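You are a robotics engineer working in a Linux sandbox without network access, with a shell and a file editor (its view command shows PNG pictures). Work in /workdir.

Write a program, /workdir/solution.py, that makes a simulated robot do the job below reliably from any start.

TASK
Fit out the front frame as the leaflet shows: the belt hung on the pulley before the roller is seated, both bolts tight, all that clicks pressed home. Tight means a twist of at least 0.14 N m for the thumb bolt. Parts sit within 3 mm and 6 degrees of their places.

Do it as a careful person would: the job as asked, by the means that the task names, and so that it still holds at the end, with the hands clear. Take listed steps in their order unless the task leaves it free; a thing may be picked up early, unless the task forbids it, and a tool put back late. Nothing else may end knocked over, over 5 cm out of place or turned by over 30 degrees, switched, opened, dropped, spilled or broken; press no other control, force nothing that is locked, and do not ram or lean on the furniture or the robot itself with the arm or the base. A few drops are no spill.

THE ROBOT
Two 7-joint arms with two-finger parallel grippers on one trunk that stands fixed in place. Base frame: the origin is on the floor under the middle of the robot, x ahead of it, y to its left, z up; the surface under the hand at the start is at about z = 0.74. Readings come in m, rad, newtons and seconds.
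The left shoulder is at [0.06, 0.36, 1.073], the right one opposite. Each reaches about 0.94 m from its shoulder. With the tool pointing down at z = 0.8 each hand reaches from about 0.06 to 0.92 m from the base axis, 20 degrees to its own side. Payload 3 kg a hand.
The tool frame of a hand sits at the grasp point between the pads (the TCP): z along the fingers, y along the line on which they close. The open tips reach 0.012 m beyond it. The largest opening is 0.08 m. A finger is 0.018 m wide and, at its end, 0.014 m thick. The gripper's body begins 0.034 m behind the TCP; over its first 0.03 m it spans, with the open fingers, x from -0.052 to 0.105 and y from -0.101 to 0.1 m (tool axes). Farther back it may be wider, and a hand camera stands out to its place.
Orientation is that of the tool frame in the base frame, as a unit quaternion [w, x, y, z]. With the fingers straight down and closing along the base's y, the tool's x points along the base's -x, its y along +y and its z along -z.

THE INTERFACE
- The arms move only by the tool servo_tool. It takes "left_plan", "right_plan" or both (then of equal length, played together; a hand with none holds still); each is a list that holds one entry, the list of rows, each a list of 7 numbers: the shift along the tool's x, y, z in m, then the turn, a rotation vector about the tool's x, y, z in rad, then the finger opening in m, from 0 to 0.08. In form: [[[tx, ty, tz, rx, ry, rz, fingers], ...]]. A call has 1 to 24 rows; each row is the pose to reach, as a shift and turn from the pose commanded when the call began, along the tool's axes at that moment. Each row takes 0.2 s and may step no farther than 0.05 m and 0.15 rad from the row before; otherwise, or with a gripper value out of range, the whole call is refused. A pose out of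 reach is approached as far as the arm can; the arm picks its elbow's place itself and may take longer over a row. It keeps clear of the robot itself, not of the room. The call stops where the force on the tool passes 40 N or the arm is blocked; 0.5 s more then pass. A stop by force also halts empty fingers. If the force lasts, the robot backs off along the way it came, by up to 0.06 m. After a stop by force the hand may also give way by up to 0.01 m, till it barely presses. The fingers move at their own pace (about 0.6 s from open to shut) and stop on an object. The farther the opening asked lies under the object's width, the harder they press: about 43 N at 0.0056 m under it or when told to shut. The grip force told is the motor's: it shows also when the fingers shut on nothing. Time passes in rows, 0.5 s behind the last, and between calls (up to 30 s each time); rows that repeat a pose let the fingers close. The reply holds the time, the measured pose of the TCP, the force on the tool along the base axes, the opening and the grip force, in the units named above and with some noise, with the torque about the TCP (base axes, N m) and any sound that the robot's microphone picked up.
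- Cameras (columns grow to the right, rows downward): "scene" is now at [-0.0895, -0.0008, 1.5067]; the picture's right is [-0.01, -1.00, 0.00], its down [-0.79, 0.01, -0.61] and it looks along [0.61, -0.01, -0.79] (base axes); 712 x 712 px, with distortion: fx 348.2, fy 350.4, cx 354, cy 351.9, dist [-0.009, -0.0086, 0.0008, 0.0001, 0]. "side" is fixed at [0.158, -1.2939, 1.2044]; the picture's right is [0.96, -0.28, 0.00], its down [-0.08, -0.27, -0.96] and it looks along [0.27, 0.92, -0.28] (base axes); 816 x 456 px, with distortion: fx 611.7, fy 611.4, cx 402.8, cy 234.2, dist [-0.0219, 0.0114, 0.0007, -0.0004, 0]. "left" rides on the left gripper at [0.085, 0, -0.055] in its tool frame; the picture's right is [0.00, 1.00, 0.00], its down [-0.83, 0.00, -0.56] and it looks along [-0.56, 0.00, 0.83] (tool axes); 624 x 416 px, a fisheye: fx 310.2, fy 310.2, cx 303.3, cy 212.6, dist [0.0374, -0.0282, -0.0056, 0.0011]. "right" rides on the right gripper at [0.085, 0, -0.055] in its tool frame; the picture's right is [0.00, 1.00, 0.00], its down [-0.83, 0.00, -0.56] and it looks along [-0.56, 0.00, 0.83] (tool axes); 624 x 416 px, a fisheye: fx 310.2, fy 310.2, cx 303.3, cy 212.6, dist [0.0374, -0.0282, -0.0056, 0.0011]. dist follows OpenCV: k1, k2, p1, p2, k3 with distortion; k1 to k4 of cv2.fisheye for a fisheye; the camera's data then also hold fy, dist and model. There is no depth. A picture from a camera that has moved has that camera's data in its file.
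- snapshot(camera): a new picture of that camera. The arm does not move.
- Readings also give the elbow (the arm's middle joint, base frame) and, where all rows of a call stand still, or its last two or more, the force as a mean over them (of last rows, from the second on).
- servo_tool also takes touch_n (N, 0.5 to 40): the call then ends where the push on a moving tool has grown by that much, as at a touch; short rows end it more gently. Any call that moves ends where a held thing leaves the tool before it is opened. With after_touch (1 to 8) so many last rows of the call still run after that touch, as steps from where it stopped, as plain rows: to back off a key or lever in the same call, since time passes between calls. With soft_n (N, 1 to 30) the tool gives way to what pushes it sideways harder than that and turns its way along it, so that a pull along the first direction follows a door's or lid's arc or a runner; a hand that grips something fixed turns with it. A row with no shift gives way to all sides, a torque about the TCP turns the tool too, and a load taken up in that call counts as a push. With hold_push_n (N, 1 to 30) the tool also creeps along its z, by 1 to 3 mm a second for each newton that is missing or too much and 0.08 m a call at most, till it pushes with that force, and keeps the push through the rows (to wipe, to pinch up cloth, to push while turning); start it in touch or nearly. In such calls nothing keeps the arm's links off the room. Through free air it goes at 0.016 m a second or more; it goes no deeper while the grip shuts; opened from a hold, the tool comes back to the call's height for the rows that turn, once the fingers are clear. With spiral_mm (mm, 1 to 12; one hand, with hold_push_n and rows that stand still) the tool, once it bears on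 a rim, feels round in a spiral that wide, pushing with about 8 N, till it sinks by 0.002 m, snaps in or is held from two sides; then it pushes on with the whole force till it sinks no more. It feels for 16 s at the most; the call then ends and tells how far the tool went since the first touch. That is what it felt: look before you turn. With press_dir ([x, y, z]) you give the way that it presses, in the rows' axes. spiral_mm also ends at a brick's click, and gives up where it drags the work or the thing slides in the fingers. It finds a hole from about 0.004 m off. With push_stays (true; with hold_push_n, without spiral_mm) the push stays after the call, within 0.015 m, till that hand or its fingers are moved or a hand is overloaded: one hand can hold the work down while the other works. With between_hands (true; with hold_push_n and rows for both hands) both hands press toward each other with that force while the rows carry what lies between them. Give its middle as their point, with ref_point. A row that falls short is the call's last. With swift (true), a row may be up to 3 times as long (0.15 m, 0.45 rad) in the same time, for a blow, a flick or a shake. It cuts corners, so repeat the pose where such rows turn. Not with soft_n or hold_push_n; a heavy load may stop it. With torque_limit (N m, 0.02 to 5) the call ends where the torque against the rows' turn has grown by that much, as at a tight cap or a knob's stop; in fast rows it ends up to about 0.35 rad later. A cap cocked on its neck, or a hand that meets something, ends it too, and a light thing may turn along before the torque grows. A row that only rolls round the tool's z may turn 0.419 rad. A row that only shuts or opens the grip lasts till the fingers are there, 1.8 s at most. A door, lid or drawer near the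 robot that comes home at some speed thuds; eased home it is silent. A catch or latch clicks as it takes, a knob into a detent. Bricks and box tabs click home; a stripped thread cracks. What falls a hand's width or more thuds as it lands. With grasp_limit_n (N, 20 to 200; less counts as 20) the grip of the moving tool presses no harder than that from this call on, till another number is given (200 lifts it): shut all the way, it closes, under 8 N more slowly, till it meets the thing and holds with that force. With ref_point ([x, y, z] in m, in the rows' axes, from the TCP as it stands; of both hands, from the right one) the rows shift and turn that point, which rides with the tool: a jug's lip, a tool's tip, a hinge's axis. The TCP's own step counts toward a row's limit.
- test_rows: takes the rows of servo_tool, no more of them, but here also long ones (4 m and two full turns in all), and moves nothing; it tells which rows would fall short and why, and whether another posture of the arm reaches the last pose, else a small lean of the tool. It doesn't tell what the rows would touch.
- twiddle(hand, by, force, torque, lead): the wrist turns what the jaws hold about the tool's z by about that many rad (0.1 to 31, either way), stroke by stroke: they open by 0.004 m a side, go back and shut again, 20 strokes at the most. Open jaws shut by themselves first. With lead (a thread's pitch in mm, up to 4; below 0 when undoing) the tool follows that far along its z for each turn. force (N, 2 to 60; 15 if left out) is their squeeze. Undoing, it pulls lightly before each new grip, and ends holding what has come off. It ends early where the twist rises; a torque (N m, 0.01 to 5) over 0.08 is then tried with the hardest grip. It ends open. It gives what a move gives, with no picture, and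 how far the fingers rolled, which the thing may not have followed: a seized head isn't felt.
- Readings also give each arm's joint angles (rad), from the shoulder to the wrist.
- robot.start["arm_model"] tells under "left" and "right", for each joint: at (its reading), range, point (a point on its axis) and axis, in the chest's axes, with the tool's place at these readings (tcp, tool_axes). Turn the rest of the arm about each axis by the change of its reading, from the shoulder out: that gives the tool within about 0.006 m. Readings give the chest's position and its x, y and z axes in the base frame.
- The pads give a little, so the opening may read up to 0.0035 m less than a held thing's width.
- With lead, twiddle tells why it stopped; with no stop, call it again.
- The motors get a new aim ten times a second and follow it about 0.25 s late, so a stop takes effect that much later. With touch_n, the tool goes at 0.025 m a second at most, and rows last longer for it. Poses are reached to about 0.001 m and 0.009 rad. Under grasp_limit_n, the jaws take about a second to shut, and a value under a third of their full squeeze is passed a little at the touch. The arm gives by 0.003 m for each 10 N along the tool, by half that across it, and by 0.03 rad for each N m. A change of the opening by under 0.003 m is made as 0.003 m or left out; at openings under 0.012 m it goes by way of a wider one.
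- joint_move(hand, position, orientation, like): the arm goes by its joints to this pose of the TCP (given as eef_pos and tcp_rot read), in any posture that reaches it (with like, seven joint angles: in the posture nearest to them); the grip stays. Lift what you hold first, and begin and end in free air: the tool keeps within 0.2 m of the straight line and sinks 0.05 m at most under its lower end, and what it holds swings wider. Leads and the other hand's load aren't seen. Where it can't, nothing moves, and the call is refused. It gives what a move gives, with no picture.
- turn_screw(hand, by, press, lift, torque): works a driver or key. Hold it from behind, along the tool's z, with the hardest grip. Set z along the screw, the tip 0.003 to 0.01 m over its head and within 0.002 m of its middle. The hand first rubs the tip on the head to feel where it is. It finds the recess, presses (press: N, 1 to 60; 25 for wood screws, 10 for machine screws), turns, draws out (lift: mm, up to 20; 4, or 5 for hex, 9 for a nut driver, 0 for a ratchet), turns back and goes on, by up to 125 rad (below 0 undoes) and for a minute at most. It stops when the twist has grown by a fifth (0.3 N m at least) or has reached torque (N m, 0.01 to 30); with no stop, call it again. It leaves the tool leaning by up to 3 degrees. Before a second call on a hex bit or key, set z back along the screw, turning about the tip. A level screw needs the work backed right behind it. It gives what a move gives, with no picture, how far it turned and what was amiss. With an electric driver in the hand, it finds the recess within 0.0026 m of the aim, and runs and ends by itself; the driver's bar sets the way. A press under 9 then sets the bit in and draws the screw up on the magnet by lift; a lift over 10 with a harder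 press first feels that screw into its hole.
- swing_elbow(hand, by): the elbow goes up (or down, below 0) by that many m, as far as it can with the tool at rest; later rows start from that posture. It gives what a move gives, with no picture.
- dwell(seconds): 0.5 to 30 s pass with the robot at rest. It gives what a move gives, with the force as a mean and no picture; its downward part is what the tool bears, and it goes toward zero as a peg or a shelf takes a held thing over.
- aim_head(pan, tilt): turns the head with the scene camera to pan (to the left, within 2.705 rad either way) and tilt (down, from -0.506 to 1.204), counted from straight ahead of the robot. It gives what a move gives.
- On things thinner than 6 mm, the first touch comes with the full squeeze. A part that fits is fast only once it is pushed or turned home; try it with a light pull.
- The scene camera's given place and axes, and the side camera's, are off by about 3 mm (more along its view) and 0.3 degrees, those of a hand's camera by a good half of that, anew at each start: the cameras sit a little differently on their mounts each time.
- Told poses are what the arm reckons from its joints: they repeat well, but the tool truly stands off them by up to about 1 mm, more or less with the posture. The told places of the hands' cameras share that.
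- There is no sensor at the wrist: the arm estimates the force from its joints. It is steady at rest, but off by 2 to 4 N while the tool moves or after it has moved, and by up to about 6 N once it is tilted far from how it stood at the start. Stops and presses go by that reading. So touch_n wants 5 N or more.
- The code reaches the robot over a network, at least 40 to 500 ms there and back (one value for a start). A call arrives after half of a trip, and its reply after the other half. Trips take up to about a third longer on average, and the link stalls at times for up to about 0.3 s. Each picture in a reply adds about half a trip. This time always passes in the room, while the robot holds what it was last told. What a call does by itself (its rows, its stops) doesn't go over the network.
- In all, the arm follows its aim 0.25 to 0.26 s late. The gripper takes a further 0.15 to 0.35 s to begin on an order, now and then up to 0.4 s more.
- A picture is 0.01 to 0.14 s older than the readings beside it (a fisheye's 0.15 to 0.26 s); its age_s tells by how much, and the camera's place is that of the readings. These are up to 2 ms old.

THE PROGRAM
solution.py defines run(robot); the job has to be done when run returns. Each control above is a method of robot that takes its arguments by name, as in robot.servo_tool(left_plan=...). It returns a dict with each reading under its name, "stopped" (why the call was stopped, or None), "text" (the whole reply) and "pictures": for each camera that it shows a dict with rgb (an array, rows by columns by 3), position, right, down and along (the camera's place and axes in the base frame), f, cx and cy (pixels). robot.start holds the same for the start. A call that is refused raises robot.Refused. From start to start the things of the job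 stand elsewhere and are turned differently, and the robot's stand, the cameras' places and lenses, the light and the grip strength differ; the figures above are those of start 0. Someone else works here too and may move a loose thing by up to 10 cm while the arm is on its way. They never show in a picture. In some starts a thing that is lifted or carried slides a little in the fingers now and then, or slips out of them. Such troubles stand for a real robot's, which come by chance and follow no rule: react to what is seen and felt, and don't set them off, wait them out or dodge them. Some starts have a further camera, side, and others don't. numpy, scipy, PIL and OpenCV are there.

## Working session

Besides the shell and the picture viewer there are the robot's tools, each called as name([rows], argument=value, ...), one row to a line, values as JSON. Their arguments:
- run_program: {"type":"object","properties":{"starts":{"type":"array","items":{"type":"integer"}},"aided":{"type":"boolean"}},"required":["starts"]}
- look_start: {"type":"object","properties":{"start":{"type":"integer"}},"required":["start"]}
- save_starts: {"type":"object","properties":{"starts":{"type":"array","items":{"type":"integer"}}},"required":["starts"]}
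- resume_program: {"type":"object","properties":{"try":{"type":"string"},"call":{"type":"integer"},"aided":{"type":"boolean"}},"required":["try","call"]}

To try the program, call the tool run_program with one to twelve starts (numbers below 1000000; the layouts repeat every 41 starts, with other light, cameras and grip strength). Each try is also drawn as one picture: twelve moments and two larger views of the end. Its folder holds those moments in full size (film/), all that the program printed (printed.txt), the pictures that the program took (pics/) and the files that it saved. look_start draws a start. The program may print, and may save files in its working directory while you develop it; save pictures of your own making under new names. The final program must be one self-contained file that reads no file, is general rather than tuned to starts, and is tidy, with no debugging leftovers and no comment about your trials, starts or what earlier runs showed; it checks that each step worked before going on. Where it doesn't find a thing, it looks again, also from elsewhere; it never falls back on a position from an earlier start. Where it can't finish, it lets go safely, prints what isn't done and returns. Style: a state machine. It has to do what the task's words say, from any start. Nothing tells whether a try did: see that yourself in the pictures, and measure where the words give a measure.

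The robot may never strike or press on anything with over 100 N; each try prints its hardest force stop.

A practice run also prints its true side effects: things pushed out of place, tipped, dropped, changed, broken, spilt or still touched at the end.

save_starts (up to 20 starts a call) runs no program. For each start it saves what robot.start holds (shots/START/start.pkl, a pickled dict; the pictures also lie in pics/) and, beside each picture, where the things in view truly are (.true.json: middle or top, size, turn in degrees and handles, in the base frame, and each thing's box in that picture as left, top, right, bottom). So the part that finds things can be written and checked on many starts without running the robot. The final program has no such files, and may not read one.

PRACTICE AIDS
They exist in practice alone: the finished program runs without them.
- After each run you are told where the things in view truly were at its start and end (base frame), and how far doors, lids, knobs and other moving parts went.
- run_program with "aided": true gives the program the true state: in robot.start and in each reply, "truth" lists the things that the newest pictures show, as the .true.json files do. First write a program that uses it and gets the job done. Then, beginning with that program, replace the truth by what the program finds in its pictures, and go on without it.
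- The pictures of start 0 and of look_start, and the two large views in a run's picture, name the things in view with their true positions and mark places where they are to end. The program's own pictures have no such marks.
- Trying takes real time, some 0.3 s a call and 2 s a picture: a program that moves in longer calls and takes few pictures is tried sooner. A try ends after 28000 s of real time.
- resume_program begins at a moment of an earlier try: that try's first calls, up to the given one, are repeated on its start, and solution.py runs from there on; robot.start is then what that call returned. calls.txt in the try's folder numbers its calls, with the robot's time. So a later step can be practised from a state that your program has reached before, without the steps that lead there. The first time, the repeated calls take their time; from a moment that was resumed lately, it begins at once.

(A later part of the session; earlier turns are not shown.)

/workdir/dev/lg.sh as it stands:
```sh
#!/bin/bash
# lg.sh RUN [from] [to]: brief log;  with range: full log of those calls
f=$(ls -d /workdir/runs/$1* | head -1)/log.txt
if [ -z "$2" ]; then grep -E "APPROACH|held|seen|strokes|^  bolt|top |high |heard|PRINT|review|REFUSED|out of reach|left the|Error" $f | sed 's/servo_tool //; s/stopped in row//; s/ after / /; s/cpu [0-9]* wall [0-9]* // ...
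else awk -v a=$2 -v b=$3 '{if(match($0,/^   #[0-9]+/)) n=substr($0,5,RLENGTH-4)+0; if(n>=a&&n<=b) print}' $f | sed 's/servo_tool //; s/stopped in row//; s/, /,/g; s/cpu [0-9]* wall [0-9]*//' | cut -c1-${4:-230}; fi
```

run_program(starts=[3,5,6,7,8,9,10,11,12,13,14,16], aided=true)

```text
start 3: the program ran to its end; ended at 1543 s after 543 calls; force stops 5, the hardest at 40 N; side effects: none; picture: runs/018_start3/film.png
truly, at the start (base frame, m): drive roller middle [0.313, -0.015, 0.813], turned -90.0 degrees; ribbed belt middle [0.333, -0.389, 0.744], turned -86.0 degrees; frame wheel middle [0.44, 0.39, 0.769], turned -90.0 degrees; motor pad middle [0.657, 0.367, 0.749], turned -99.0 degrees; frame wheel middle [0.44, -0.42, 0.769], turned -90.0 degrees; motor pad middle [0.579, -0.469, 0.749], turned -69.0 degrees; finned power module middle [0.298, 0.37, 0.755], turned -76.0 degrees; capacitor middle [0.386, 0.349, 0.758], turned -83.0 degrees; cord grommet middle [0.347, 0.268, 0.751], turned 11.0 degrees; wheel hood middle [0.45, 0.314, 0.754], turned -96.0 degrees; deck cushion middle [0.488, 0.247, 0.747], turned -103.0 degrees; corner bumper middle [0.704, 0.273, 0.75], turned -95.0 degrees; thumb bolt middle [0.525, 0.39, 0.763], turned -90.0 degrees; wheel hood middle [0.471, -0.327, 0.754], turned -109.0 degrees; deck cushion middle [0.557, -0.341, 0.747], turned -69.0 degrees; corner bumper middle [0.617, -0.326, 0.75], turned -57.0 degrees
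truly, at the end (base frame, m): drive roller middle [0.44, -0.015, 0.814], turned -90.0 degrees; ribbed belt middle [0.44, -0.179, 0.8], turned 0.0 degrees; frame wheel middle [0.54, 0.226, 0.785], turned -90.0 degrees; motor pad middle [0.654, 0.365, 0.749], turned -99.0 degrees; frame wheel middle [0.539, -0.256, 0.785], turned -90.0 degrees; motor pad middle [0.548, -0.055, 0.783], turned 19.0 degrees; finned power module middle [0.543, 0.116, 0.789], turned -90.0 degrees; capacitor middle [0.542, 0.015, 0.792], turned -112.0 degrees; cord grommet middle [0.6, -0.015, 0.809], turned -90.0 degrees; wheel hood middle [0.54, 0.226, 0.804], turned -90.0 degrees; deck cushion middle [0.398, 0.195, 0.817], turned -1.0 degrees; corner bumper middle [0.6, 0.183, 0.82], turned -110.0 degrees; thumb bolt middle [0.44, 0.195, 0.816], turned -119.0 degrees; wheel hood middle [0.54, -0.256, 0.804], turned -90.0 degrees; deck cushion middle [0.398, -0.225, 0.817], turned -129.0 degrees; corner bumper middle [0.6, -0.213, 0.82], turned -41.0 degrees
[103] motor pad, grasp: the fingers closed to 21 mm
[143] motor pad, grasp: the fingers closed to 19 mm
[156] motor pad, grasp: the fingers closed to 19 mm
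[156] SKIPPED motor pad
[156] SKIPPED sensor
[197] SKIPPED switch
[543] Not done: ['motor pad', 'sensor', 'switch']
calls 543 clock 1542.6 wall 1524 cpu 123

start 5: the program ran to its end; ended at 1596 s after 583 calls; force stops 2, the hardest at 40 N; side effects: none; picture: runs/018_start5/film.png
truly, at the start (base frame, m): drive roller middle [0.313, -0.015, 0.813], turned -90.0 degrees; ribbed belt middle [0.312, -0.397, 0.744], turned -101.0 degrees; frame wheel middle [0.44, 0.39, 0.769], turned -90.0 degrees; motor pad middle [0.615, 0.257, 0.749], turned -86.0 degrees; frame wheel middle [0.44, -0.42, 0.769], turned -90.0 degrees; motor pad middle [0.604, -0.363, 0.749], turned -55.0 degrees; finned power module middle [0.31, 0.361, 0.755], turned -92.0 degrees; capacitor middle [0.371, 0.375, 0.758], turned -106.0 degrees; cord grommet middle [0.355, 0.215, 0.751], turned -34.0 degrees; wheel hood middle [0.457, 0.303, 0.754], turned -133.0 degrees; deck cushion middle [0.56, 0.266, 0.747], turned -101.0 degrees; corner bumper middle [0.704, 0.224, 0.75], turned -75.0 degrees; thumb bolt middle [0.525, 0.39, 0.763], turned -90.0 degrees; wheel hood middle [0.454, -0.32, 0.754], turned -103.0 degrees; deck cushion middle [0.616, -0.295, 0.747], turned -107.0 degrees; corner bumper middle [0.727, -0.303, 0.75], turned -114.0 degrees
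truly, at the end (base frame, m): drive roller middle [0.44, -0.015, 0.814], turned -90.0 degrees; ribbed belt middle [0.438, -0.199, 0.79], turned -4.0 degrees; frame wheel middle [0.539, 0.226, 0.785], turned -90.0 degrees; motor pad middle [0.548, -0.125, 0.783], turned -17.0 degrees; frame wheel middle [0.539, -0.256, 0.785], turned -90.0 degrees; motor pad middle [0.548, -0.055, 0.783], turned 34.0 degrees; finned power module middle [0.542, 0.116, 0.789], turned -90.0 degrees; capacitor middle [0.542, 0.015, 0.792], turned -136.0 degrees; cord grommet middle [0.355, 0.215, 0.751], turned -34.0 degrees; wheel hood middle [0.54, 0.226, 0.804], turned -90.0 degrees; deck cushion middle [0.398, 0.195, 0.817], turned 36.0 degrees; corner bumper middle [0.6, 0.183, 0.82], turned -79.0 degrees; thumb bolt middle [0.44, 0.195, 0.816], turned -119.0 degrees; wheel hood middle [0.54, -0.256, 0.804], turned -90.0 degrees; deck cushion middle [0.398, -0.225, 0.817], turned -18.0 degrees; corner bumper middle [0.6, -0.213, 0.82], turned -107.0 degrees
[91] motor pad, grasp: the fingers closed to 20 mm
[175] cord grommet, approach: it is out of reach
[189] cord grommet, approach: it is out of reach
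[189] SKIPPED cord grommet
[287] belt, hang: it caught on its way
[294] belt, hang: it caught on its way
[301] belt, hang: it caught on its way
[308] belt, hang: the arm did not arrive
[308] SKIPPED belt
[500] cushion, approach: it is out of reach
[583] Not done: ['cord grommet']
calls 583 clock 1595.7 wall 1584 cpu 117

start 6: the program ran to its end; ended at 1536 s after 507 calls; force stops 5, the hardest at 40 N; side effects: none; picture: runs/018_start6/film.png
truly, at the start (base frame, m): drive roller middle [0.313, -0.015, 0.813], turned -90.0 degrees; ribbed belt middle [0.34, -0.4, 0.744], turned -80.0 degrees; frame wheel middle [0.44, 0.39, 0.769], turned -90.0 degrees; motor pad middle [0.673, 0.37, 0.749], turned -86.0 degrees; frame wheel middle [0.44, -0.42, 0.769], turned -90.0 degrees; motor pad middle [0.618, -0.406, 0.749], turned -85.0 degrees; finned power module middle [0.289, 0.355, 0.755], turned -93.0 degrees; capacitor middle [0.362, 0.4, 0.758], turned -94.0 degrees; cord grommet middle [0.396, 0.286, 0.751], turned -23.0 degrees; wheel hood middle [0.471, 0.291, 0.754], turned -92.0 degrees; deck cushion middle [0.558, 0.283, 0.747], turned -102.0 degrees; corner bumper middle [0.713, 0.301, 0.75], turned -80.0 degrees; thumb bolt middle [0.525, 0.39, 0.763], turned -90.0 degrees; wheel hood middle [0.469, -0.305, 0.754], turned -101.0 degrees; deck cushion middle [0.655, -0.331, 0.747], turned -77.0 degrees; corner bumper middle [0.606, -0.281, 0.75], turned -66.0 degrees
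truly, at the end (base frame, m): drive roller middle [0.44, -0.015, 0.814], turned -90.0 degrees; ribbed belt middle [0.44, -0.178, 0.8], turned 0.0 degrees; frame wheel middle [0.539, 0.226, 0.785], turned -90.0 degrees; motor pad middle [0.548, -0.124, 0.783], turned -86.0 degrees; frame wheel middle [0.541, -0.256, 0.785], turned -90.0 degrees; motor pad middle [0.548, -0.055, 0.783], turned -86.0 degrees; finned power module middle [0.29, 0.355, 0.755], turned -90.0 degrees; capacitor middle [0.542, 0.015, 0.792], turned -140.0 degrees; cord grommet middle [0.6, -0.014, 0.809], turned -90.0 degrees; wheel hood middle [0.54, 0.226, 0.804], turned -90.0 degrees; deck cushion middle [0.398, 0.195, 0.817], turned -133.0 degrees; corner bumper middle [0.6, 0.183, 0.82], turned -94.0 degrees; thumb bolt middle [0.44, 0.195, 0.816], turned -119.0 degrees; wheel hood middle [0.54, -0.256, 0.804], turned -90.0 degrees; deck cushion middle [0.398, -0.225, 0.817], turned -64.0 degrees; corner bumper middle [0.6, -0.213, 0.82], turned -65.0 degrees
[35] power module, grasp: the fingers closed to 51 mm
[54] power module, carry: stopped in row 5 (left hand): the arm was blocked (arm near the other arm); the commanded pose is now the measured one
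[54] SKIPPED power module
[172] SKIPPED switch
[429] bumper: not home
[507] Not done: ['switch']
calls 507 clock 1535.7 wall 1500 cpu 83

start 7: the program ran to its end; ended at 1728 s after 601 calls; force stops 7, the hardest at 52 N; side effects: none; picture: runs/018_start7/film.png
truly, at the start (base frame, m): drive roller middle [0.313, -0.015, 0.813], turned -90.0 degrees; ribbed belt middle [0.324, -0.406, 0.744], turned -90.0 degrees; frame wheel middle [0.44, 0.39, 0.769], turned -90.0 degrees; motor pad middle [0.598, 0.353, 0.749], turned -112.0 degrees; frame wheel middle [0.44, -0.42, 0.769], turned -90.0 degrees; motor pad middle [0.64, -0.356, 0.749], turned -78.0 degrees; finned power module middle [0.313, 0.348, 0.755], turned -81.0 degrees; capacitor middle [0.377, 0.415, 0.758], turned -86.0 degrees; cord grommet middle [0.334, 0.198, 0.751], turned -11.0 degrees; wheel hood middle [0.455, 0.266, 0.754], turned -94.0 degrees; deck cushion middle [0.593, 0.255, 0.747], turned -69.0 degrees; corner bumper middle [0.679, 0.279, 0.75], turned -66.0 degrees; thumb bolt middle [0.525, 0.39, 0.763], turned -90.0 degrees; wheel hood middle [0.449, -0.359, 0.754], turned -100.0 degrees; deck cushion middle [0.533, -0.325, 0.747], turned -111.0 degrees; corner bumper middle [0.467, -0.293, 0.75], turned -119.0 degrees
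truly, at the end (base frame, m): drive roller middle [0.44, -0.015, 0.814], turned -90.0 degrees; ribbed belt middle [0.333, -0.34, 0.744], turned -64.0 degrees; frame wheel middle [0.44, 0.391, 0.769], turned -90.0 degrees; motor pad middle [0.548, -0.125, 0.783], turned -96.0 degrees; frame wheel middle [0.426, -0.475, 0.754], turned -13.0 degrees; motor pad middle [0.548, -0.055, 0.783], turned -67.0 degrees; finned power module middle [0.542, 0.116, 0.789], turned -90.0 degrees; capacitor middle [0.542, 0.015, 0.792], turned -131.0 degrees; cord grommet middle [0.334, 0.198, 0.751], turned -11.0 degrees; wheel hood middle [0.54, 0.226, 0.804], turned -90.0 degrees; deck cushion middle [0.398, 0.195, 0.817], turned -96.0 degrees; corner bumper middle [0.6, 0.183, 0.82], turned -72.0 degrees; thumb bolt middle [0.44, 0.195, 0.816], turned -119.0 degrees; wheel hood middle [0.54, -0.256, 0.804], turned -90.0 degrees; deck cushion middle [0.398, -0.225, 0.817], turned -34.0 degrees; corner bumper middle [0.6, -0.213, 0.82], turned -117.0 degrees
[123] sensor, carry: stopped in row 4 (left hand): the held thing left the tool; the commanded pose is now the measured one
[154] SKIPPED breaker
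[157] cord grommet, approach: it is out of reach
[224] SKIPPED cord grommet
[225] switch, approach: it is out of reach
[245] switch, grasp: the fingers closed to 54 mm
[245] SKIPPED switch
[246] wheel, approach: stopped in row 4 (right hand): the force on the tool passed its limit at 42 N (the readings are from after the stop); the commanded p
[249] wheel, search: stopped in row 2 (right hand): the force on the tool passed its limit at 40 N (the readings are from after the stop); the commanded pos
[251] SKIPPED wheel
[252] wheel, approach: it is out of reach
[269] wheel, grasp: stopped in row 6 (right hand): the held thing left the tool; the commanded pose is now the measured one
[269] SKIPPED wheel
[277] hood, carry: stopped in row 4 (right hand): the held thing left the tool; the commanded pose is now the measured one
[334] belt, carry: stopped in row 10 (right hand): the held thing left the tool; the commanded pose is now the measured one
[342] SKIPPED belt
[601] Not done: ['breaker', 'switch', 'belt']
calls 601 clock 1727.8 wall 1671 cpu 137

start 8: the program ran to its end; ended at 1518 s after 564 calls; force stops 1, the hardest at 40 N; side effects: none; picture: runs/018_start8/film.png
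truly, at the start (base frame, m): drive roller middle [0.313, -0.015, 0.813], turned -90.0 degrees; ribbed belt middle [0.323, -0.424, 0.744], turned -92.0 degrees; frame wheel middle [0.44, 0.39, 0.769], turned -90.0 degrees; motor pad middle [0.647, 0.393, 0.749], turned -83.0 degrees; frame wheel middle [0.44, -0.42, 0.769], turned -90.0 degrees; motor pad middle [0.573, -0.438, 0.749], turned -105.0 degrees; finned power module middle [0.299, 0.363, 0.755], turned -77.0 degrees; capacitor middle [0.373, 0.36, 0.758], turned -99.0 degrees; cord grommet middle [0.345, 0.211, 0.751], turned -17.0 degrees; wheel hood middle [0.471, 0.274, 0.754], turned -100.0 degrees; deck cushion middle [0.55, 0.278, 0.747], turned -87.0 degrees; corner bumper middle [0.656, 0.305, 0.75], turned -101.0 degrees; thumb bolt middle [0.525, 0.39, 0.763], turned -90.0 degrees; wheel hood middle [0.433, -0.34, 0.754], turned -107.0 degrees; deck cushion middle [0.592, -0.293, 0.747], turned -118.0 degrees; corner bumper middle [0.643, -0.348, 0.75], turned -110.0 degrees
truly, at the end (base frame, m): drive roller middle [0.313, -0.015, 0.813], turned -90.0 degrees; ribbed belt middle [0.334, -0.299, 0.744], turned -82.0 degrees; frame wheel middle [0.541, 0.226, 0.785], turned -90.0 degrees; motor pad middle [0.548, -0.124, 0.783], turned -173.0 degrees; frame wheel middle [0.54, -0.256, 0.785], turned -90.0 degrees; motor pad middle [0.548, -0.055, 0.783], turned -92.0 degrees; finned power module middle [0.3, 0.353, 0.755], turned -74.0 degrees; capacitor middle [0.542, 0.015, 0.792], turned -128.0 degrees; cord grommet middle [0.6, -0.015, 0.809], turned -90.0 degrees; wheel hood middle [0.54, 0.226, 0.804], turned 90.0 degrees; deck cushion middle [0.55, 0.278, 0.747], turned -87.0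 degrees; corner bumper middle [0.6, 0.183, 0.82], turned -147.0 degrees; thumb bolt middle [0.456, 0.323, 0.749], turned -155.0 degrees; wheel hood middle [0.54, -0.256, 0.804], turned -90.0 degrees; deck cushion middle [0.398, -0.225, 0.817], turned -106.0 degrees; corner bumper middle [0.6, -0.213, 0.82], turned -96.0 degrees
[31] power module, grasp: the fingers closed to 51 mm
[33] power module, recover: stopped in row 6 (right hand): the held thing left the tool; the commanded pose is now the measured one
[43] SKIPPED power module
[216] wheel, approach: it is out of reach
[271] hood, grasp: stopped in row 6 (right hand): the held thing left the tool; the commanded pose is now the measured one
[319] belt, carry: the arm fell short
[320] belt, recover: the arm fell short
[321] belt, recover: the arm fell short
[322] belt, recover: the arm fell short
[322] SKIPPED belt
[324] roller, approach: it is out of reach
[326] roller, recover: the arm fell short
[328] roller, recover: the arm fell short
[330] roller, recover: the arm fell short
[330] SKIPPED roller
[341] thumb bolt, insert: it does not sink into its seat
[407] thumb bolt, carry: stopped in row 11 (left hand): the held thing left the tool; the commanded pose is now the measured one
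[478] SKIPPED thumb bolt
[499] cushion, approach: it is out of reach
[525] cushion, approach: it is out of reach
[525] SKIPPED cushion
[564] Not done: ['power module', 'thumb bolt', 'cushion']
calls 564 clock 1518.0 wall 1422 cpu 108

start 9: the program ran to its end; ended at 2306 s after 801 calls; force stops 1, the hardest at 40 N; side effects: none; picture: runs/018_start9/film.png
truly, at the start (base frame, m): drive roller middle [0.313, -0.015, 0.813], turned -90.0 degrees; ribbed belt middle [0.314, -0.401, 0.744], turned -104.0 degrees; frame wheel middle [0.44, 0.39, 0.769], turned -90.0 degrees; motor pad middle [0.728, 0.378, 0.749], turned -69.0 degrees; frame wheel middle [0.44, -0.42, 0.769], turned -90.0 degrees; motor pad middle [0.68, -0.304, 0.749], turned -72.0 degrees; finned power module middle [0.293, 0.371, 0.755], turned -81.0 degrees; capacitor middle [0.374, 0.366, 0.758], turned -74.0 degrees; cord grommet middle [0.383, 0.263, 0.751], turned -15.0 degrees; wheel hood middle [0.459, 0.281, 0.754], turned -79.0 degrees; deck cushion middle [0.527, 0.302, 0.747], turned -106.0 degrees; corner bumper middle [0.586, 0.326, 0.75], turned -110.0 degrees; thumb bolt middle [0.525, 0.39, 0.763], turned -90.0 degrees; wheel hood middle [0.436, -0.302, 0.754], turned -64.0 degrees; deck cushion middle [0.555, -0.273, 0.747], turned -97.0 degrees; corner bumper middle [0.597, -0.358, 0.75], turned -107.0 degrees
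truly, at the end (base frame, m): drive roller middle [0.44, -0.015, 0.814], turned -90.0 degrees; ribbed belt middle [0.44, -0.178, 0.8], turned 0.0 degrees; frame wheel middle [0.521, 0.267, 0.754], turned -93.0 degrees; motor pad middle [0.728, 0.378, 0.749], turned -69.0 degrees; frame wheel middle [0.54, 0.227, 0.785], turned -90.0 degrees; motor pad middle [0.498, -0.64, 0.785], turned 154.0 degrees; finned power module middle [0.542, 0.116, 0.789], turned -90.0 degrees; capacitor middle [0.542, 0.015, 0.792], turned -102.0 degrees; cord grommet middle [0.6, -0.014, 0.809], turned -90.0 degrees; wheel hood middle [0.54, 0.226, 0.804], turned -90.0 degrees; deck cushion middle [0.398, 0.195, 0.817], turned -155.0 degrees; corner bumper middle [0.6, 0.183, 0.82], turned -125.0 degrees; thumb bolt middle [0.44, 0.195, 0.816], turned -119.0 degrees; wheel hood middle [0.54, -0.256, 0.804], turned -90.0 degrees; deck cushion middle [0.665, -0.36, 0.747], turned -98.0 degrees; corner bumper middle [0.6, -0.213, 0.82], turned -92.0 degrees
[101] motor pad, grasp: the fingers closed to 31 mm
[114] motor pad, grasp: the fingers closed to 21 mm
[114] SKIPPED motor pad
[119] motor pad, grasp: the fingers closed to 20 mm
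[132] motor pad, grasp: the fingers closed to 20 mm
[132] SKIPPED motor pad
[157] breaker, carry: stopped in row 4 (left hand): the held thing left the tool; the commanded pose is now the measured one
[225] SKIPPED breaker
[273] wheel, carry: stopped in row 11 (left hand): the held thing left the tool; the commanded pose is now the measured one
[468] SKIPPED wheel
[712] cushion, approach: it is out of reach
[801] Not done: ['motor pad', 'motor pad', 'breaker', 'cushion']
calls 801 clock 2305.6 wall 2039 cpu 197

start 10: the program ran to its end; ended at 1497 s after 531 calls; force stops 8, the hardest at 40 N; side effects: none; picture: runs/018_start10/film.png
truly, at the start (base frame, m): drive roller middle [0.313, -0.015, 0.813], turned -90.0 degrees; ribbed belt middle [0.327, -0.42, 0.744], turned -81.0 degrees; frame wheel middle [0.44, 0.39, 0.769], turned -90.0 degrees; motor pad middle [0.694, 0.354, 0.749], turned -77.0 degrees; frame wheel middle [0.44, -0.42, 0.769], turned -90.0 degrees; motor pad middle [0.686, -0.395, 0.749], turned -60.0 degrees; finned power module middle [0.317, 0.348, 0.755], turned -94.0 degrees; capacitor middle [0.383, 0.342, 0.758], turned -82.0 degrees; cord grommet middle [0.364, 0.249, 0.751], turned -15.0 degrees; wheel hood middle [0.464, 0.288, 0.754], turned -88.0 degrees; deck cushion middle [0.62, 0.328, 0.747], turned -126.0 degrees; corner bumper middle [0.676, 0.277, 0.75], turned -68.0 degrees; thumb bolt middle [0.525, 0.39, 0.763], turned -90.0 degrees; wheel hood middle [0.441, -0.324, 0.754], turned -95.0 degrees; deck cushion middle [0.545, -0.281, 0.747], turned -84.0 degrees; corner bumper middle [0.619, -0.353, 0.75], turned -88.0 degrees
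truly, at the end (base frame, m): drive roller middle [0.313, -0.015, 0.813], turned -90.0 degrees; ribbed belt middle [0.331, -0.3, 0.744], turned -67.0 degrees; frame wheel middle [0.541, 0.227, 0.785], turned -90.0 degrees; motor pad middle [0.548, -0.125, 0.783], turned -78.0 degrees; frame wheel middle [0.596, 0.243, 0.765], turned -115.0 degrees; motor pad middle [0.548, -0.055, 0.783], turned -61.0 degrees; finned power module middle [0.542, 0.116, 0.789], turned -90.0 degrees; capacitor middle [0.543, 0.015, 0.792], turned -112.0 degrees; cord grommet middle [0.6, -0.015, 0.809], turned -90.0 degrees; wheel hood middle [0.54, 0.226, 0.804], turned -90.0 degrees; deck cushion middle [0.398, 0.195, 0.817], turned 176.0 degrees; corner bumper middle [0.6, 0.183, 0.82], turned -101.0 degrees; thumb bolt middle [0.44, 0.195, 0.816], turned -119.0 degrees; wheel hood middle [0.54, -0.256, 0.804], turned -90.0 degrees; deck cushion middle [0.545, -0.281, 0.747], turned -84.0 degrees; corner bumper middle [0.6, -0.213, 0.82], turned -73.0 degrees
[185] switch, approach: it is out of reach
[199] switch, approach: it is out of reach
[199] SKIPPED switch
[257] wheel, carry: the arm did not arrive
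[258] wheel, recover: the arm did not arrive
[260] wheel, carry: the arm did not arrive
[260] SKIPPED wheel
[261] SKIPPED wheel
[263] hood, approach: the arm did not arrive
[310] belt, carry: the arm fell short
[311] belt, recover: the arm fell short
[312] belt, recover: the arm fell short
[313] belt, recover: the arm fell short
[313] SKIPPED belt
[315] roller, approach: it is out of reach
[317] roller, recover: the arm fell short
[319] roller, recover: the arm fell short
[321] roller, recover: the arm fell short
[321] SKIPPED roller
[513] cushion, approach: it is out of reach
[528] cushion, approach: it is out of reach
[531] Not done: ['switch', 'cushion']
calls 531 clock 1496.8 wall 1389 cpu 118

start 11: the program ran to its end; ended at 1607 s after 559 calls; force stops 1, the hardest at 40 N; side effects: none; picture: runs/018_start11/film.png
truly, at the start (base frame, m): drive roller middle [0.313, -0.015, 0.813], turned -90.0 degrees; ribbed belt middle [0.322, -0.416, 0.744], turned -89.0 degrees; frame wheel middle [0.44, 0.39, 0.769], turned -90.0 degrees; motor pad middle [0.614, 0.372, 0.749], turned -67.0 degrees; frame wheel middle [0.44, -0.42, 0.769], turned -90.0 degrees; motor pad middle [0.717, -0.395, 0.749], turned -80.0 degrees; finned power module middle [0.29, 0.343, 0.755], turned -86.0 degrees; capacitor middle [0.367, 0.371, 0.758], turned -65.0 degrees; cord grommet middle [0.403, 0.255, 0.751], turned -27.0 degrees; wheel hood middle [0.473, 0.27, 0.754], turned -83.0 degrees; deck cushion middle [0.565, 0.306, 0.747], turned -80.0 degrees; corner bumper middle [0.614, 0.261, 0.75], turned -69.0 degrees; thumb bolt middle [0.525, 0.39, 0.763], turned -90.0 degrees; wheel hood middle [0.459, -0.358, 0.754], turned -102.0 degrees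; deck cushion middle [0.505, -0.286, 0.747], turned -70.0 degrees; corner bumper middle [0.68, -0.207, 0.75], turned -121.0 degrees
truly, at the end (base frame, m): drive roller middle [0.44, -0.015, 0.814], turned -90.0 degrees; ribbed belt middle [0.443, -0.182, 0.801], turned -2.0 degrees; frame wheel middle [0.539, 0.226, 0.785], turned -90.0 degrees; motor pad middle [0.548, -0.125, 0.783], turned -64.0 degrees; frame wheel middle [0.54, -0.256, 0.785], turned -90.0 degrees; motor pad middle [0.548, -0.055, 0.783], turned -79.0 degrees; finned power module middle [0.542, 0.116, 0.789], turned -90.0 degrees; capacitor middle [0.542, 0.014, 0.792], turned -111.0 degrees; cord grommet middle [0.403, 0.255, 0.751], turned -27.0 degrees; wheel hood middle [0.475, 0.271, 0.754], turned -82.0 degrees; deck cushion middle [0.398, 0.195, 0.817], turned -108.0 degrees; corner bumper middle [0.6, 0.183, 0.82], turned -79.0 degrees; thumb bolt middle [0.44, 0.195, 0.816], turned -119.0 degrees; wheel hood middle [0.54, -0.256, 0.804], turned -90.0 degrees; deck cushion middle [0.398, -0.225, 0.817], turned -11.0 degrees; corner bumper middle [0.6, -0.213, 0.82], turned -117.0 degrees
[116] sensor, approach: it is out of reach
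[147] SKIPPED breaker
[148] cord grommet, approach: it is out of reach
[163] cord grommet, grasp: the hand met something on its way down
[163] SKIPPED cord grommet
[165] switch, approach: it is out of reach
[179] switch, approach: it is out of reach
[179] SKIPPED switch
[240] hood, grasp: the fingers closed to 0 mm
[316] SKIPPED hood
[559] Not done: ['breaker', 'cord grommet', 'switch']
calls 559 clock 1606.7 wall 1509 cpu 126

start 12: the program ran to its end; ended at 1825 s after 677 calls; force stops 6, the hardest at 41 N; side effects: none; picture: runs/018_start12/film.png
truly, at the start (base frame, m): drive roller middle [0.313, -0.015, 0.813], turned -90.0 degrees; ribbed belt middle [0.313, -0.373, 0.744], turned -90.0 degrees; frame wheel middle [0.44, 0.39, 0.769], turned -90.0 degrees; motor pad middle [0.716, 0.4, 0.749], turned -118.0 degrees; frame wheel middle [0.44, -0.42, 0.769], turned -90.0 degrees; motor pad middle [0.658, -0.33, 0.749], turned -87.0 degrees; finned power module middle [0.307, 0.349, 0.755], turned -107.0 degrees; capacitor middle [0.382, 0.409, 0.758], turned -90.0 degrees; cord grommet middle [0.345, 0.202, 0.751], turned 19.0 degrees; wheel hood middle [0.449, 0.256, 0.754], turned -87.0 degrees; deck cushion middle [0.495, 0.331, 0.747], turned -69.0 degrees; corner bumper middle [0.67, 0.292, 0.75], turned -89.0 degrees; thumb bolt middle [0.525, 0.39, 0.763], turned -90.0 degrees; wheel hood middle [0.419, -0.289, 0.754], turned -82.0 degrees; deck cushion middle [0.646, -0.216, 0.747], turned -103.0 degrees; corner bumper middle [0.718, -0.294, 0.75], turned -105.0 degrees
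truly, at the end (base frame, m): drive roller middle [0.44, -0.015, 0.814], turned -90.0 degrees; ribbed belt middle [0.443, -0.195, 0.789], turned -3.0 degrees; frame wheel middle [0.54, 0.226, 0.785], turned -90.0 degrees; motor pad middle [0.548, -0.125, 0.783], turned -109.0 degrees; frame wheel middle [0.54, -0.257, 0.785], turned -90.0 degrees; motor pad middle [0.548, -0.055, 0.783], turned -53.0 degrees; finned power module middle [0.542, 0.116, 0.789], turned 90.0 degrees; capacitor middle [0.541, 0.015, 0.792], turned -134.0 degrees; cord grommet middle [0.345, 0.202, 0.751], turned 19.0 degrees; wheel hood middle [0.54, 0.226, 0.804], turned -90.0 degrees; deck cushion middle [0.398, 0.195, 0.817], turned -41.0 degrees; corner bumper middle [0.6, 0.183, 0.82], turned -85.0 degrees; thumb bolt middle [0.44, 0.195, 0.816], turned -119.0 degrees; wheel hood middle [0.54, -0.256, 0.804], turned -90.0 degrees; deck cushion middle [0.398, -0.225, 0.817], turned -71.0 degrees; corner bumper middle [0.6, -0.213, 0.82], turned -92.0 degrees
[126] SKIPPED breaker
[127] cord grommet, approach: it is out of reach
[142] cord grommet, approach: it is out of reach
[142] SKIPPED cord grommet
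[143] switch, approach: it is out of reach
[159] switch, approach: it is out of reach
[159] SKIPPED switch
[218] hood: not home
[390] SKIPPED belt
[677] Not done: ['breaker', 'cord grommet', 'switch']
calls 677 clock 1824.9 wall 1759 cpu 147

start 13: the program ran to its end; ended at 2591 s after 952 calls; force stops 2, the hardest at 40 N; side effects: none; picture: runs/018_start13/film.png
truly, at the start (base frame, m): drive roller middle [0.413, -0.015, 0.813], turned -90.0 degrees; ribbed belt middle [0.433, -0.379, 0.744], turned -93.0 degrees; frame wheel middle [0.54, 0.39, 0.769], turned -90.0 degrees; motor pad middle [0.755, 0.408, 0.749], turned -97.0 degrees; frame wheel middle [0.54, -0.42, 0.769], turned -90.0 degrees; motor pad middle [0.72, -0.296, 0.749], turned -52.0 degrees; finned power module middle [0.386, 0.369, 0.755], turned -90.0 degrees; capacitor middle [0.473, 0.378, 0.758], turned -67.0 degrees; cord grommet middle [0.397, 0.187, 0.751], turned -10.0 degrees; wheel hood middle [0.562, 0.275, 0.754], turned -118.0 degrees; deck cushion middle [0.686, 0.341, 0.747], turned -97.0 degrees; corner bumper middle [0.686, 0.28, 0.75], turned -82.0 degrees; thumb bolt middle [0.625, 0.39, 0.763], turned -90.0 degrees; wheel hood middle [0.555, -0.293, 0.754], turned -70.0 degrees; deck cushion middle [0.634, -0.354, 0.747], turned -59.0 degrees; corner bumper middle [0.807, -0.333, 0.75], turned -67.0 degrees
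truly, at the end (base frame, m): drive roller middle [0.415, -0.37, 0.77], turned 171.0 degrees; ribbed belt middle [0.432, -0.377, 0.745], turned -90.0 degrees; frame wheel middle [0.639, 0.226, 0.785], turned -90.0 degrees; motor pad middle [0.648, -0.125, 0.783], turned -87.0 degrees; frame wheel middle [0.44, -0.612, 0.755], turned 43.0 degrees; motor pad middle [0.648, -0.055, 0.783], turned 3.0 degrees; finned power module middle [0.642, 0.116, 0.789], turned -90.0 degrees; capacitor middle [0.642, 0.015, 0.792], turned -96.0 degrees; cord grommet middle [0.366, 0.172, 0.759], turned -63.0 degrees; wheel hood middle [0.64, 0.226, 0.804], turned -90.0 degrees; deck cushion middle [0.498, 0.195, 0.817], turned -110.0 degrees; corner bumper middle [0.7, 0.183, 0.82], turned -78.0 degrees; thumb bolt middle [0.54, 0.195, 0.816], turned -105.0 degrees; wheel hood middle [0.555, -0.293, 0.754], turned -70.0 degrees; deck cushion middle [0.498, -0.225, 0.817], turned -91.0 degrees; corner bumper middle [0.7, -0.213, 0.82], turned -54.0 degrees
[151] cord grommet, grasp: the fingers closed to 36 mm
[172] cord grommet, grasp: the fingers closed to 35 mm
[172] SKIPPED cord grommet
[173] switch, approach: stopped in row 5 (right hand): the held thing left the tool; the commanded pose is now the measured one
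[242] SKIPPED switch
[402] SKIPPED wheel
[407] hood, grasp: the hand met something on its way down
[444] hood, approach: it is out of reach
[444] SKIPPED hood
[604] SKIPPED belt
[743] SKIPPED roller
[749] thumb bolt, grasp: the hand met something on its way down
[796] SKIPPED thumb bolt
[952] Not done: ['cord grommet', 'switch', 'hood', 'belt', 'thumb bolt']
calls 952 clock 2591.0 wall 2330 cpu 360

start 14: the program ran to its end; ended at 1649 s after 616 calls; force stops 2, the hardest at 40 N; side effects: none; picture: runs/018_start14/film.png
truly, at the start (base frame, m): drive roller middle [0.313, -0.015, 0.813], turned -90.0 degrees; ribbed belt middle [0.322, -0.387, 0.744], turned -97.0 degrees; frame wheel middle [0.44, 0.39, 0.769], turned -90.0 degrees; motor pad middle [0.649, 0.399, 0.749], turned -121.0 degrees; frame wheel middle [0.44, -0.42, 0.769], turned -90.0 degrees; motor pad middle [0.586, -0.438, 0.749], turned -82.0 degrees; finned power module middle [0.319, 0.368, 0.755], turned -90.0 degrees; capacitor middle [0.377, 0.412, 0.758], turned -76.0 degrees; cord grommet middle [0.363, 0.258, 0.751], turned -17.0 degrees; wheel hood middle [0.47, 0.285, 0.754], turned -101.0 degrees; deck cushion middle [0.609, 0.273, 0.747], turned -123.0 degrees; corner bumper middle [0.537, 0.243, 0.75], turned -95.0 degrees; thumb bolt middle [0.525, 0.39, 0.763], turned -90.0 degrees; wheel hood middle [0.445, -0.314, 0.754], turned -83.0 degrees; deck cushion middle [0.6, -0.348, 0.747], turned -65.0 degrees; corner bumper middle [0.606, -0.28, 0.75], turned -122.0 degrees
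truly, at the end (base frame, m): drive roller middle [0.44, -0.015, 0.814], turned -90.0 degrees; ribbed belt middle [0.44, -0.18, 0.8], turned 0.0 degrees; frame wheel middle [0.541, 0.225, 0.785], turned -90.0 degrees; motor pad middle [0.649, 0.399, 0.749], turned -121.0 degrees; frame wheel middle [0.64, 0.177, 0.754], turned -41.0 degrees; motor pad middle [0.548, -0.125, 0.783], turned -53.0 degrees; finned power module middle [0.542, 0.116, 0.789], turned -90.0 degrees; capacitor middle [0.542, 0.016, 0.792], turned -121.0 degrees; cord grommet middle [0.6, -0.015, 0.809], turned -90.0 degrees; wheel hood middle [0.582, 0.271, 0.758], turned 145.0 degrees; deck cushion middle [0.398, 0.195, 0.817], turned -140.0 degrees; corner bumper middle [0.537, 0.242, 0.75], turned -94.0 degrees; thumb bolt middle [0.44, 0.195, 0.816], turned -119.0 degrees; wheel hood middle [0.445, -0.314, 0.754], turned -83.0 degrees; deck cushion middle [0.398, -0.225, 0.817], turned -125.0 degrees; corner bumper middle [0.6, -0.213, 0.82], turned -131.0 degrees
[97] motor pad, grasp: the fingers closed to 19 mm
[110] motor pad, grasp: the fingers closed to 19 mm
[110] SKIPPED motor pad
[115] motor pad, grasp: the fingers closed to 21 mm
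[274] wheel, carry: the arm did not arrive
[275] wheel, recover: the arm did not arrive
[277] wheel, carry: the arm did not arrive
[277] SKIPPED wheel
[278] SKIPPED wheel
[280] hood, approach: the arm did not arrive
[289] hood, approach: it is out of reach
[289] SKIPPED hood
[298] hood, carry: stopped in row 6 (left hand): the held thing left the tool; the commanded pose is now the measured one
[320] hood, insert: it does not sink into its seat
[320] SKIPPED hood
[494] bumper, approach: it is out of reach
[566] SKIPPED bumper
[616] Not done: ['motor pad', 'hood']
calls 616 clock 1649.0 wall 1546 cpu 123

start 16: the program ran to its end; ended at 1520 s after 541 calls; force stops 4, the hardest at 40 N; side effects: none; picture: runs/018_start16/film.png
truly, at the start (base frame, m): drive roller middle [0.313, -0.015, 0.813], turned -90.0 degrees; ribbed belt middle [0.337, -0.403, 0.744], turned -77.0 degrees; frame wheel middle [0.44, 0.39, 0.769], turned -90.0 degrees; motor pad middle [0.601, 0.279, 0.749], turned -77.0 degrees; frame wheel middle [0.44, -0.42, 0.769], turned -90.0 degrees; motor pad middle [0.619, -0.389, 0.749], turned -64.0 degrees; finned power module middle [0.284, 0.343, 0.755], turned -87.0 degrees; capacitor middle [0.349, 0.347, 0.758], turned -92.0 degrees; cord grommet middle [0.407, 0.324, 0.751], turned 4.0 degrees; wheel hood middle [0.445, 0.256, 0.754], turned -105.0 degrees; deck cushion middle [0.543, 0.309, 0.747], turned -91.0 degrees; corner bumper middle [0.691, 0.288, 0.75], turned -107.0 degrees; thumb bolt middle [0.525, 0.39, 0.763], turned -90.0 degrees; wheel hood middle [0.416, -0.29, 0.754], turned -78.0 degrees; deck cushion middle [0.447, -0.362, 0.747], turned -73.0 degrees; corner bumper middle [0.585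, -0.316, 0.75], turned -86.0 degrees
truly, at the end (base frame, m): drive roller middle [0.441, -0.015, 0.814], turned -90.0 degrees; ribbed belt middle [0.441, -0.178, 0.8], turned 0.0 degrees; frame wheel middle [0.541, 0.226, 0.785], turned -90.0 degrees; motor pad middle [0.548, -0.055, 0.783], turned -139.0 degrees; frame wheel middle [0.793, 0.058, 0.768], turned -104.0 degrees; motor pad middle [0.547, -0.125, 0.783], turned -101.0 degrees; finned power module middle [0.542, 0.116, 0.789], turned -90.0 degrees; capacitor middle [0.542, 0.015, 0.792], turned -122.0 degrees; cord grommet middle [0.599, -0.015, 0.809], turned -90.0 degrees; wheel hood middle [0.54, 0.226, 0.804], turned -90.0 degrees; deck cushion middle [0.398, 0.195, 0.817], turned -135.0 degrees; corner bumper middle [0.6, 0.183, 0.82], turned -124.0 degrees; thumb bolt middle [0.44, 0.195, 0.816], turned -120.0 degrees; wheel hood middle [0.54, -0.256, 0.804], turned -90.0 degrees; deck cushion middle [0.398, -0.225, 0.817], turned 3.0 degrees; corner bumper middle [0.6, -0.213, 0.82], turned -66.0 degrees
[112] SKIPPED sensor
[233] wheel, carry: the arm did not arrive
[234] wheel, recover: the arm did not arrive
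[236] wheel, carry: the arm did not arrive
[236] SKIPPED wheel
[237] SKIPPED wheel
[239] hood, approach: the arm did not arrive
[541] Not done: ['sensor']
calls 541 clock 1519.8 wall 1437 cpu 113
```

```bash
cd /workdir/dev; for s in 3 5 6 7 8 9 10 11 12 13 14 16; do grep -B3 "would fall short" ../runs/018_start$s/log.txt | grep -E "APPROACH|would fall" | sed "s/cpu.*| //; s/ try [0-9]*//; s/cost [0-9.]* //; s/-0.0, -0.0, //; s/.*test_rows/   /; s/hand would fall short//; s/^/$s /; s/, /,/g" | cut -c1-210 | grep -A1 APPROACH | grep -v '^--' | head -6; done
```

```text
5 == APPROACH cord grommet after #172 right piece [-145.0,229.9,-0.1,0.0,-0.0,55.8] hold [4.3,15.5,23.0,-21.6,48.2,68.1] open 80.00 way 4 aside
5     right rows=5 right : row 3,4 (row 3: the arm would meet the other arm; short by 0.029 m and 0.07 rad; another posture of the arm reaches the last pose)
5 == APPROACH cord grommet after #188 right piece [-145.9,229.8,-0.0,0.0,-0.0,56.2] hold [4.4,15.5,23.0,-21.5,48.2,67.8] open 80.00 way 4 aside
5     right rows=4 right : row 2,3 (row 2: the arm would meet the other arm; short by 0.01 m and 0.035 rad; another posture of the arm reaches the last pose)
5 == APPROACH cushion after #499 left piece [60.3,280.6,0.0,0.0,-0.0,0.0] hold [1.5,0.0,17.4,0.0,30.0,0.0] open 38.00 way 2 
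5     left rows=6 left : row 4,5,6 (row 4: joint 2,7 at its end (1 is at the shoulder); short by 0.002 m and 0.279 rad; another posture of the arm reaches the last pose)
7 == APPROACH cord grommet after #154 right piece [-165.8,212.9,-0.1,-0.0,0.0,78.9] hold [2.0,1.0,17.7,-11.0,47.1,24.6] open 80.00 way 5 aside
7     right rows=5 right : row 3,4 (row 3: the arm would meet the other arm; short by 0.049 m and 0.087 rad; another posture of the arm reaches the last pose)
7 == APPROACH switch after #224 right piece [-214.1,171.9,0.1,-0.0,0.0,99.2] hold [0.4,2.2,25.7,-33.7,39.6,75.7] open 80.00 way 4 aside
7     right rows=7 right : row 4,5,6,7 (row 4: joint 5,7 at its end (1 is at the shoulder); short by 0.016 m and 0.559 rad; another posture of the arm reaches the last pose)
7 == APPROACH wheel after #251 right piece [-59.8,-405.1,4.2,0.0,-0.0,-1.9] hold [-0.0,0.0,53.0,0.0,-0.0,0.0] open 30.00 way 2 
7     right rows=5 right : row 3,4,5 (row 3: joint 5,6 at its end (1 is at the shoulder); short by 0.049 m and 0.838 rad; another posture of the arm reaches the last pose)
8 == APPROACH wheel after #215 left piece [-59.8,405.7,4.3,2.6] hold [-0.0,0.0,53.0,0.0,-0.0,0.0] open 30.00 way 2 
8     left rows=6 left : row 4,5,6 (row 4: joint 2,7 at its end (1 is at the shoulder); short by 0.035 m and 1.693 rad; another posture of the arm reaches the last pose)
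8 == APPROACH roller after #323 right piece [-187.0,0.1,73.0,0.0,0.0,0.0] hold [-0.0,-22.0,3.0,0.0,-0.0,90.0] open 54.00 way 2 
8     right rows=4 right : row 1,2,3,4 (row 1: joint 4 at its end (1 is at the shoulder); short by 0.02 m and 0.0 rad; another posture of the arm reaches the last pose)
8 == APPROACH cushion after #498 left piece [50.0,293.3,-0.0,0.0,-0.0,0.0] hold [1.5,0.0,17.4,0.0,30.0,0.0] open 38.00 way 2 
8     left rows=6 left : row 4,5,6 (row 4: joint 2,7 at its end (1 is at the shoulder); short by 0.005 m and 0.559 rad; another posture of the arm reaches the last pose)
9 == APPROACH cushion after #711 right piece [55.4,-258.0,-0.1,0.0,-0.0,-0.0] hold [0.0,-2.2,17.7,37.5,37.5,-84.2] open 39.44 way 4 aside
9     right rows=6 right : row 4,5,6 (row 4: joint 2,7 at its end (1 is at the shoulder); short by 0.013 m and 1.833 rad; another posture of the arm reaches the last pose)
10 == APPROACH switch after #182 right piece [-153.7,205.5,0.1,0.0,0.0,46.2] hold [5.3,15.7,17.7,-24.6,43.6,55.2] open 36.14 way 5 aside
10     right rows=5 right : row 3,4 (row 3: the arm is stretched; short by 0.016 m and 0.035 rad; another posture of the arm reaches the last pose)
10 == APPROACH switch after #198 right piece [-154.2,205.3,0.1,0.0,0.0,46.1] hold [5.3,15.7,17.7,-24.6,43.6,55.3] open 36.14 way 5 aside
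10     right rows=4 right : row 2,3,4 (row 2: the arm would meet the other arm; short by 0.064 m and 0.262 rad; another posture of the arm reaches the last pose)
10 == APPROACH roller after #314 right piece [-187.0,0.1,73.0,0.0,0.0,0.0] hold [-0.0,-22.0,3.0,0.0,-0.0,90.0] open 54.00 way 2 
10     right rows=4 right : row 1,2,3,4 (row 1: joint 4 at its end (1 is at the shoulder); short by 0.02 m and 0.0 rad; another posture of the arm reaches the last pose)
11 == APPROACH sensor after #115 left piece [-186.3,-261.5,-0.0,0.0,0.0,36.4] hold [1.5,0.0,35.9,0.0,30.0,0.0] open 28.00 way 2 
11     left rows=5 left : row 3,4,5 (row 3: the arm would meet the other arm; short by 0.02 m and 0.14 rad; another posture of the arm reaches the last pose)
11 == APPROACH cord grommet after #147 left piece [-97.2,270.0,-0.1,62.9] hold [8.8,-1.8,27.7,-2.6,24.9,11.9] open 40.20 way 2 aside
11     left rows=7 left : row 4,5,6,7 (row 4: joint 7 at its end (1 is at the shoulder); short by 0.026 m and 1.169 rad; another posture of the arm reaches the last pose)
11 == APPROACH switch after #163 right piece [-224.1,219.5,0.1,-0.0,0.0,63.8] hold [0.0,1.5,23.9,-23.5,23.5,87.8] open 30.00 way 2 
11     right rows=5 right : row 3,4,5 (row 3: the arm would meet the other arm; short by 0.034 m and 0.087 rad; another posture of the arm reaches the last pose)
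12 == APPROACH cord grommet after #126 right piece [-154.7,216.6,0.0,109.3] hold [9.8,-2.0,17.7,-4.5,47.9,10.0] open 40.34 way 5 aside
12     right rows=5 right : row 3,4 (row 3: the arm would meet the other arm; short by 0.048 m and 0.209 rad; another posture of the arm reaches the last pose)
12 == APPROACH cord grommet after #141 right piece [-155.0,216.5,0.0,0.0,0.0,109.1] hold [9.8,-2.0,17.7,-4.6,47.9,10.3] open 40.42 way 5 aside
12     right rows=4 right : row 2,3 (row 2: the arm would meet the other arm; short by 0.01 m and 0.035 rad; another posture of the arm reaches the last pose)
12 == APPROACH switch after #142 right piece [-218.6,199.6,0.1,-0.0,0.0,54.6] hold [0.0,1.5,23.9,-23.5,23.5,87.8] open 30.00 way 4 
12     right rows=4 right : row 2,3 (row 2: the arm would meet the other arm; short by 0.023 m and 0.052 rad; another posture of the arm reaches the last pose)
13 == APPROACH hood after #443 right piece [-45.1,-277.8,-0.2,19.6] hold [0.0,7.2,23.7,-37.5,37.5,84.2] open 75.00 way 2 
13     right rows=6 right : row 4,5,6 (row 4: joint 2,7 at its end (1 is at the shoulder); short by 0.008 m and 0.82 rad; another posture of the arm reaches the last pose)
14 == APPROACH hood after #288 right piece [-55.3,-298.6,-0.1,0.0,-0.0,6.9] hold [0.0,1.0,23.4,-15.7,15.7,89.0] open 75.00 way 2 
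14     right rows=7 right : row 4,5,6,7 (row 4: joint 7 at its end (1 is at the shoulder); short by 0.009 m and 1.344 rad; another posture of the arm reaches the last pose)
14 == APPROACH bumper after #493 left piece [36.6,258.1,-0.0,-0.0] hold [7.2,0.0,17.2,0.0,48.0,0.0] open 40.00 way 4 
14     left rows=6 left : row 4,5,6 (row 4: joint 2,7 at its end (1 is at the shoulder); short by 0.005 m and 0.436 rad; another posture of the arm reaches the last pose)
```

```bash
cd /workdir/dev; ./lg.sh 018_start3 100 104 200; ./lg.sh 018_start10 252 258 200;  ./lg.sh 018_start10 304 310 330; ./lg.sh 018_start6 33 37 200
```

```text
   #100 right rows=16 t=256 p=[79.9,-452.6,89.7] F=[0,0,1] w=79.9 g=0 
   #101 snapshot right  
      TRUE motor pad [157.0,382.0,9.0] yaw -99.00 tilt 0 [0.74,0.758]
      TRUE motor pad [79.0,-454.0,9.0] yaw -69.00 tilt 0 [0.74,0.758]
  registered [0.0,0.0,-0.0,0.0,0.0,0.0] score 0.00 points 0
  seen [0.7,-0.5,-0.1,-0.0,-0.0,0.0] 1.71 1.00
== GRASP motor pad after #101 try 1 
   #102 right rows=20 touch_n=8 t=261 p=[79.8,-453.4,20.0] F=[-1,-1,-1] w=36.0 g=0 
   #103 right rows=6 t=264 p=[79.7,-453.5,20.1] F=[-1,-1,-1] w=21.4 g=7 
PRINT motor pad,grasp: the fingers closed to 21 mm
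== RECOVER motor pad after #103 try 1 
   #104 right rows=5 t=266 p=[79.7,-453.5,20.2] F=[-1,-1,-1] w=30.3 g=0 
   #252 snapshot right  
      TRUE frame wheel [40.0,240.0,45.0] yaw -90.00 tilt 0 [0.76,0.81]
      TRUE frame wheel [-60.0,-405.0,29.0] yaw -90.00 tilt 0 [0.744,0.794]
  seen [-0.0,-0.2,0.0,0.0,-0.0,-0.4] 0.91 1.00
== GRASP wheel after #252 try 2 
   #253 right rows=20 touch_n=8 t=691 p=[-60.0,-405.1,57.0] F=[2,2,0] w=29.7 g=0 
   #254 right rows=6 t=693 p=[-59.9,-405.1,57.1] F=[2,2,1] w=16.7 g=36 
   #255 right rows=6 t=695 p=[-60.1,-405.3,81.6] F=[2,3,-2] w=16.7 g=36 
== CARRY wheel after #255 try 2 
   #256 right rows=24 t=701 p=[99.6,-105.4,162.0] F=[0,2,0] w=16.7 g=36 
   #257 right rows=21 t=706 p=[44.7,243.6,121.6] F=[4,-2,32] w=16.7 g=36 
PRINT wheel,carry: the arm did not arrive
== RECOVER wheel after #257 try 2 
   #258 right rows=6 t=708 p=[40.5,242.4,122.6] F=[2,3,5] w=16.7 g=36 
PRINT wheel,recover: the arm did not arrive
== RECOVER wheel after #258 try 3 
   #304 test_rows right rows=5 every row is in reach
   #305 right rows=20 t=826 p=[-125.3,-415.2,85.9] F=[-1,2,-1] w=80.1 g=0 
   #306 snapshot right  
      TRUE drive roller [-187.0,0.0,73.0] yaw -90.00 tilt 0 [0.777,0.849]
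      TRUE ribbed belt [-173.0,-405.0,4.0] yaw -81.00 tilt 0 [0.74,0.749]
  registered [-0.0,-0.0,-0.0,0.0,0.0,0.0] score 0.00 points 0
  seen [0.0,-0.6,0.1,0.0,0.0,0.0] 1.83 0.77
== GRASP belt after #306 try 1 
   #307 right rows=20 touch_n=8 t=832 p=[-125.2,-415.4,16.2] F=[1,4,2] w=19.6 g=0 
   #308 right rows=6 t=834 p=[-125.2,-415.5,16.2] F=[1,4,2] w=2.6 g=36 
   #309 right rows=6 t=836 p=[-125.3,-416.3,41.6] F=[0,4,0] w=2.4 g=36 
== CARRY belt after #309 try 1 
   #310 right rows=21 t=839 p=[-127.7,-326.3,69.9] F=[2,1,-2] w=2.4 g=36 right hand out of reach,approached as far as the arm can: row 11 (row 11: the arm would meet the robot's body; short by 0.013 m and 0.122 rad)
PRINT belt,carry: the arm fell short
== RECOVER belt after #310 try 1 
   #33 snapshot right  
      TRUE finned power module [-211.0,370.0,15.0] yaw -93.00 tilt 0 [0.74,0.77]
  registered [0.0,0.0,0.0,0.0,0.0,0.0] score 0.00 points 0
  seen [-0.3,2.3,0.0,-0.0,-0.0,0.0] 1.36 1.00
== GRASP power module after #33 try 1 
   #34 right rows=20 touch_n=8 t=107 p=[-210.4,372.5,14.5] F=[0,0,1] w=58.0 g=0 
   #35 right rows=6 t=110 p=[-210.4,372.5,14.5] F=[0,0,1] w=51.5 g=31 
PRINT power module,grasp: the fingers closed to 51 mm
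== RECOVER power module after #35 try 1 
   #36 right rows=5 t=112 p=[-210.4,372.5,14.5] F=[0,0,1] w=52.0 g=2 
   #37 right rows=16 t=116 p=[-210.5,372.3,139.1] F=[1,1,0] w=51.5 g=0 
== CHOOSE power module after #37 try 2 
== SEARCH power module after #37 try 3 
```

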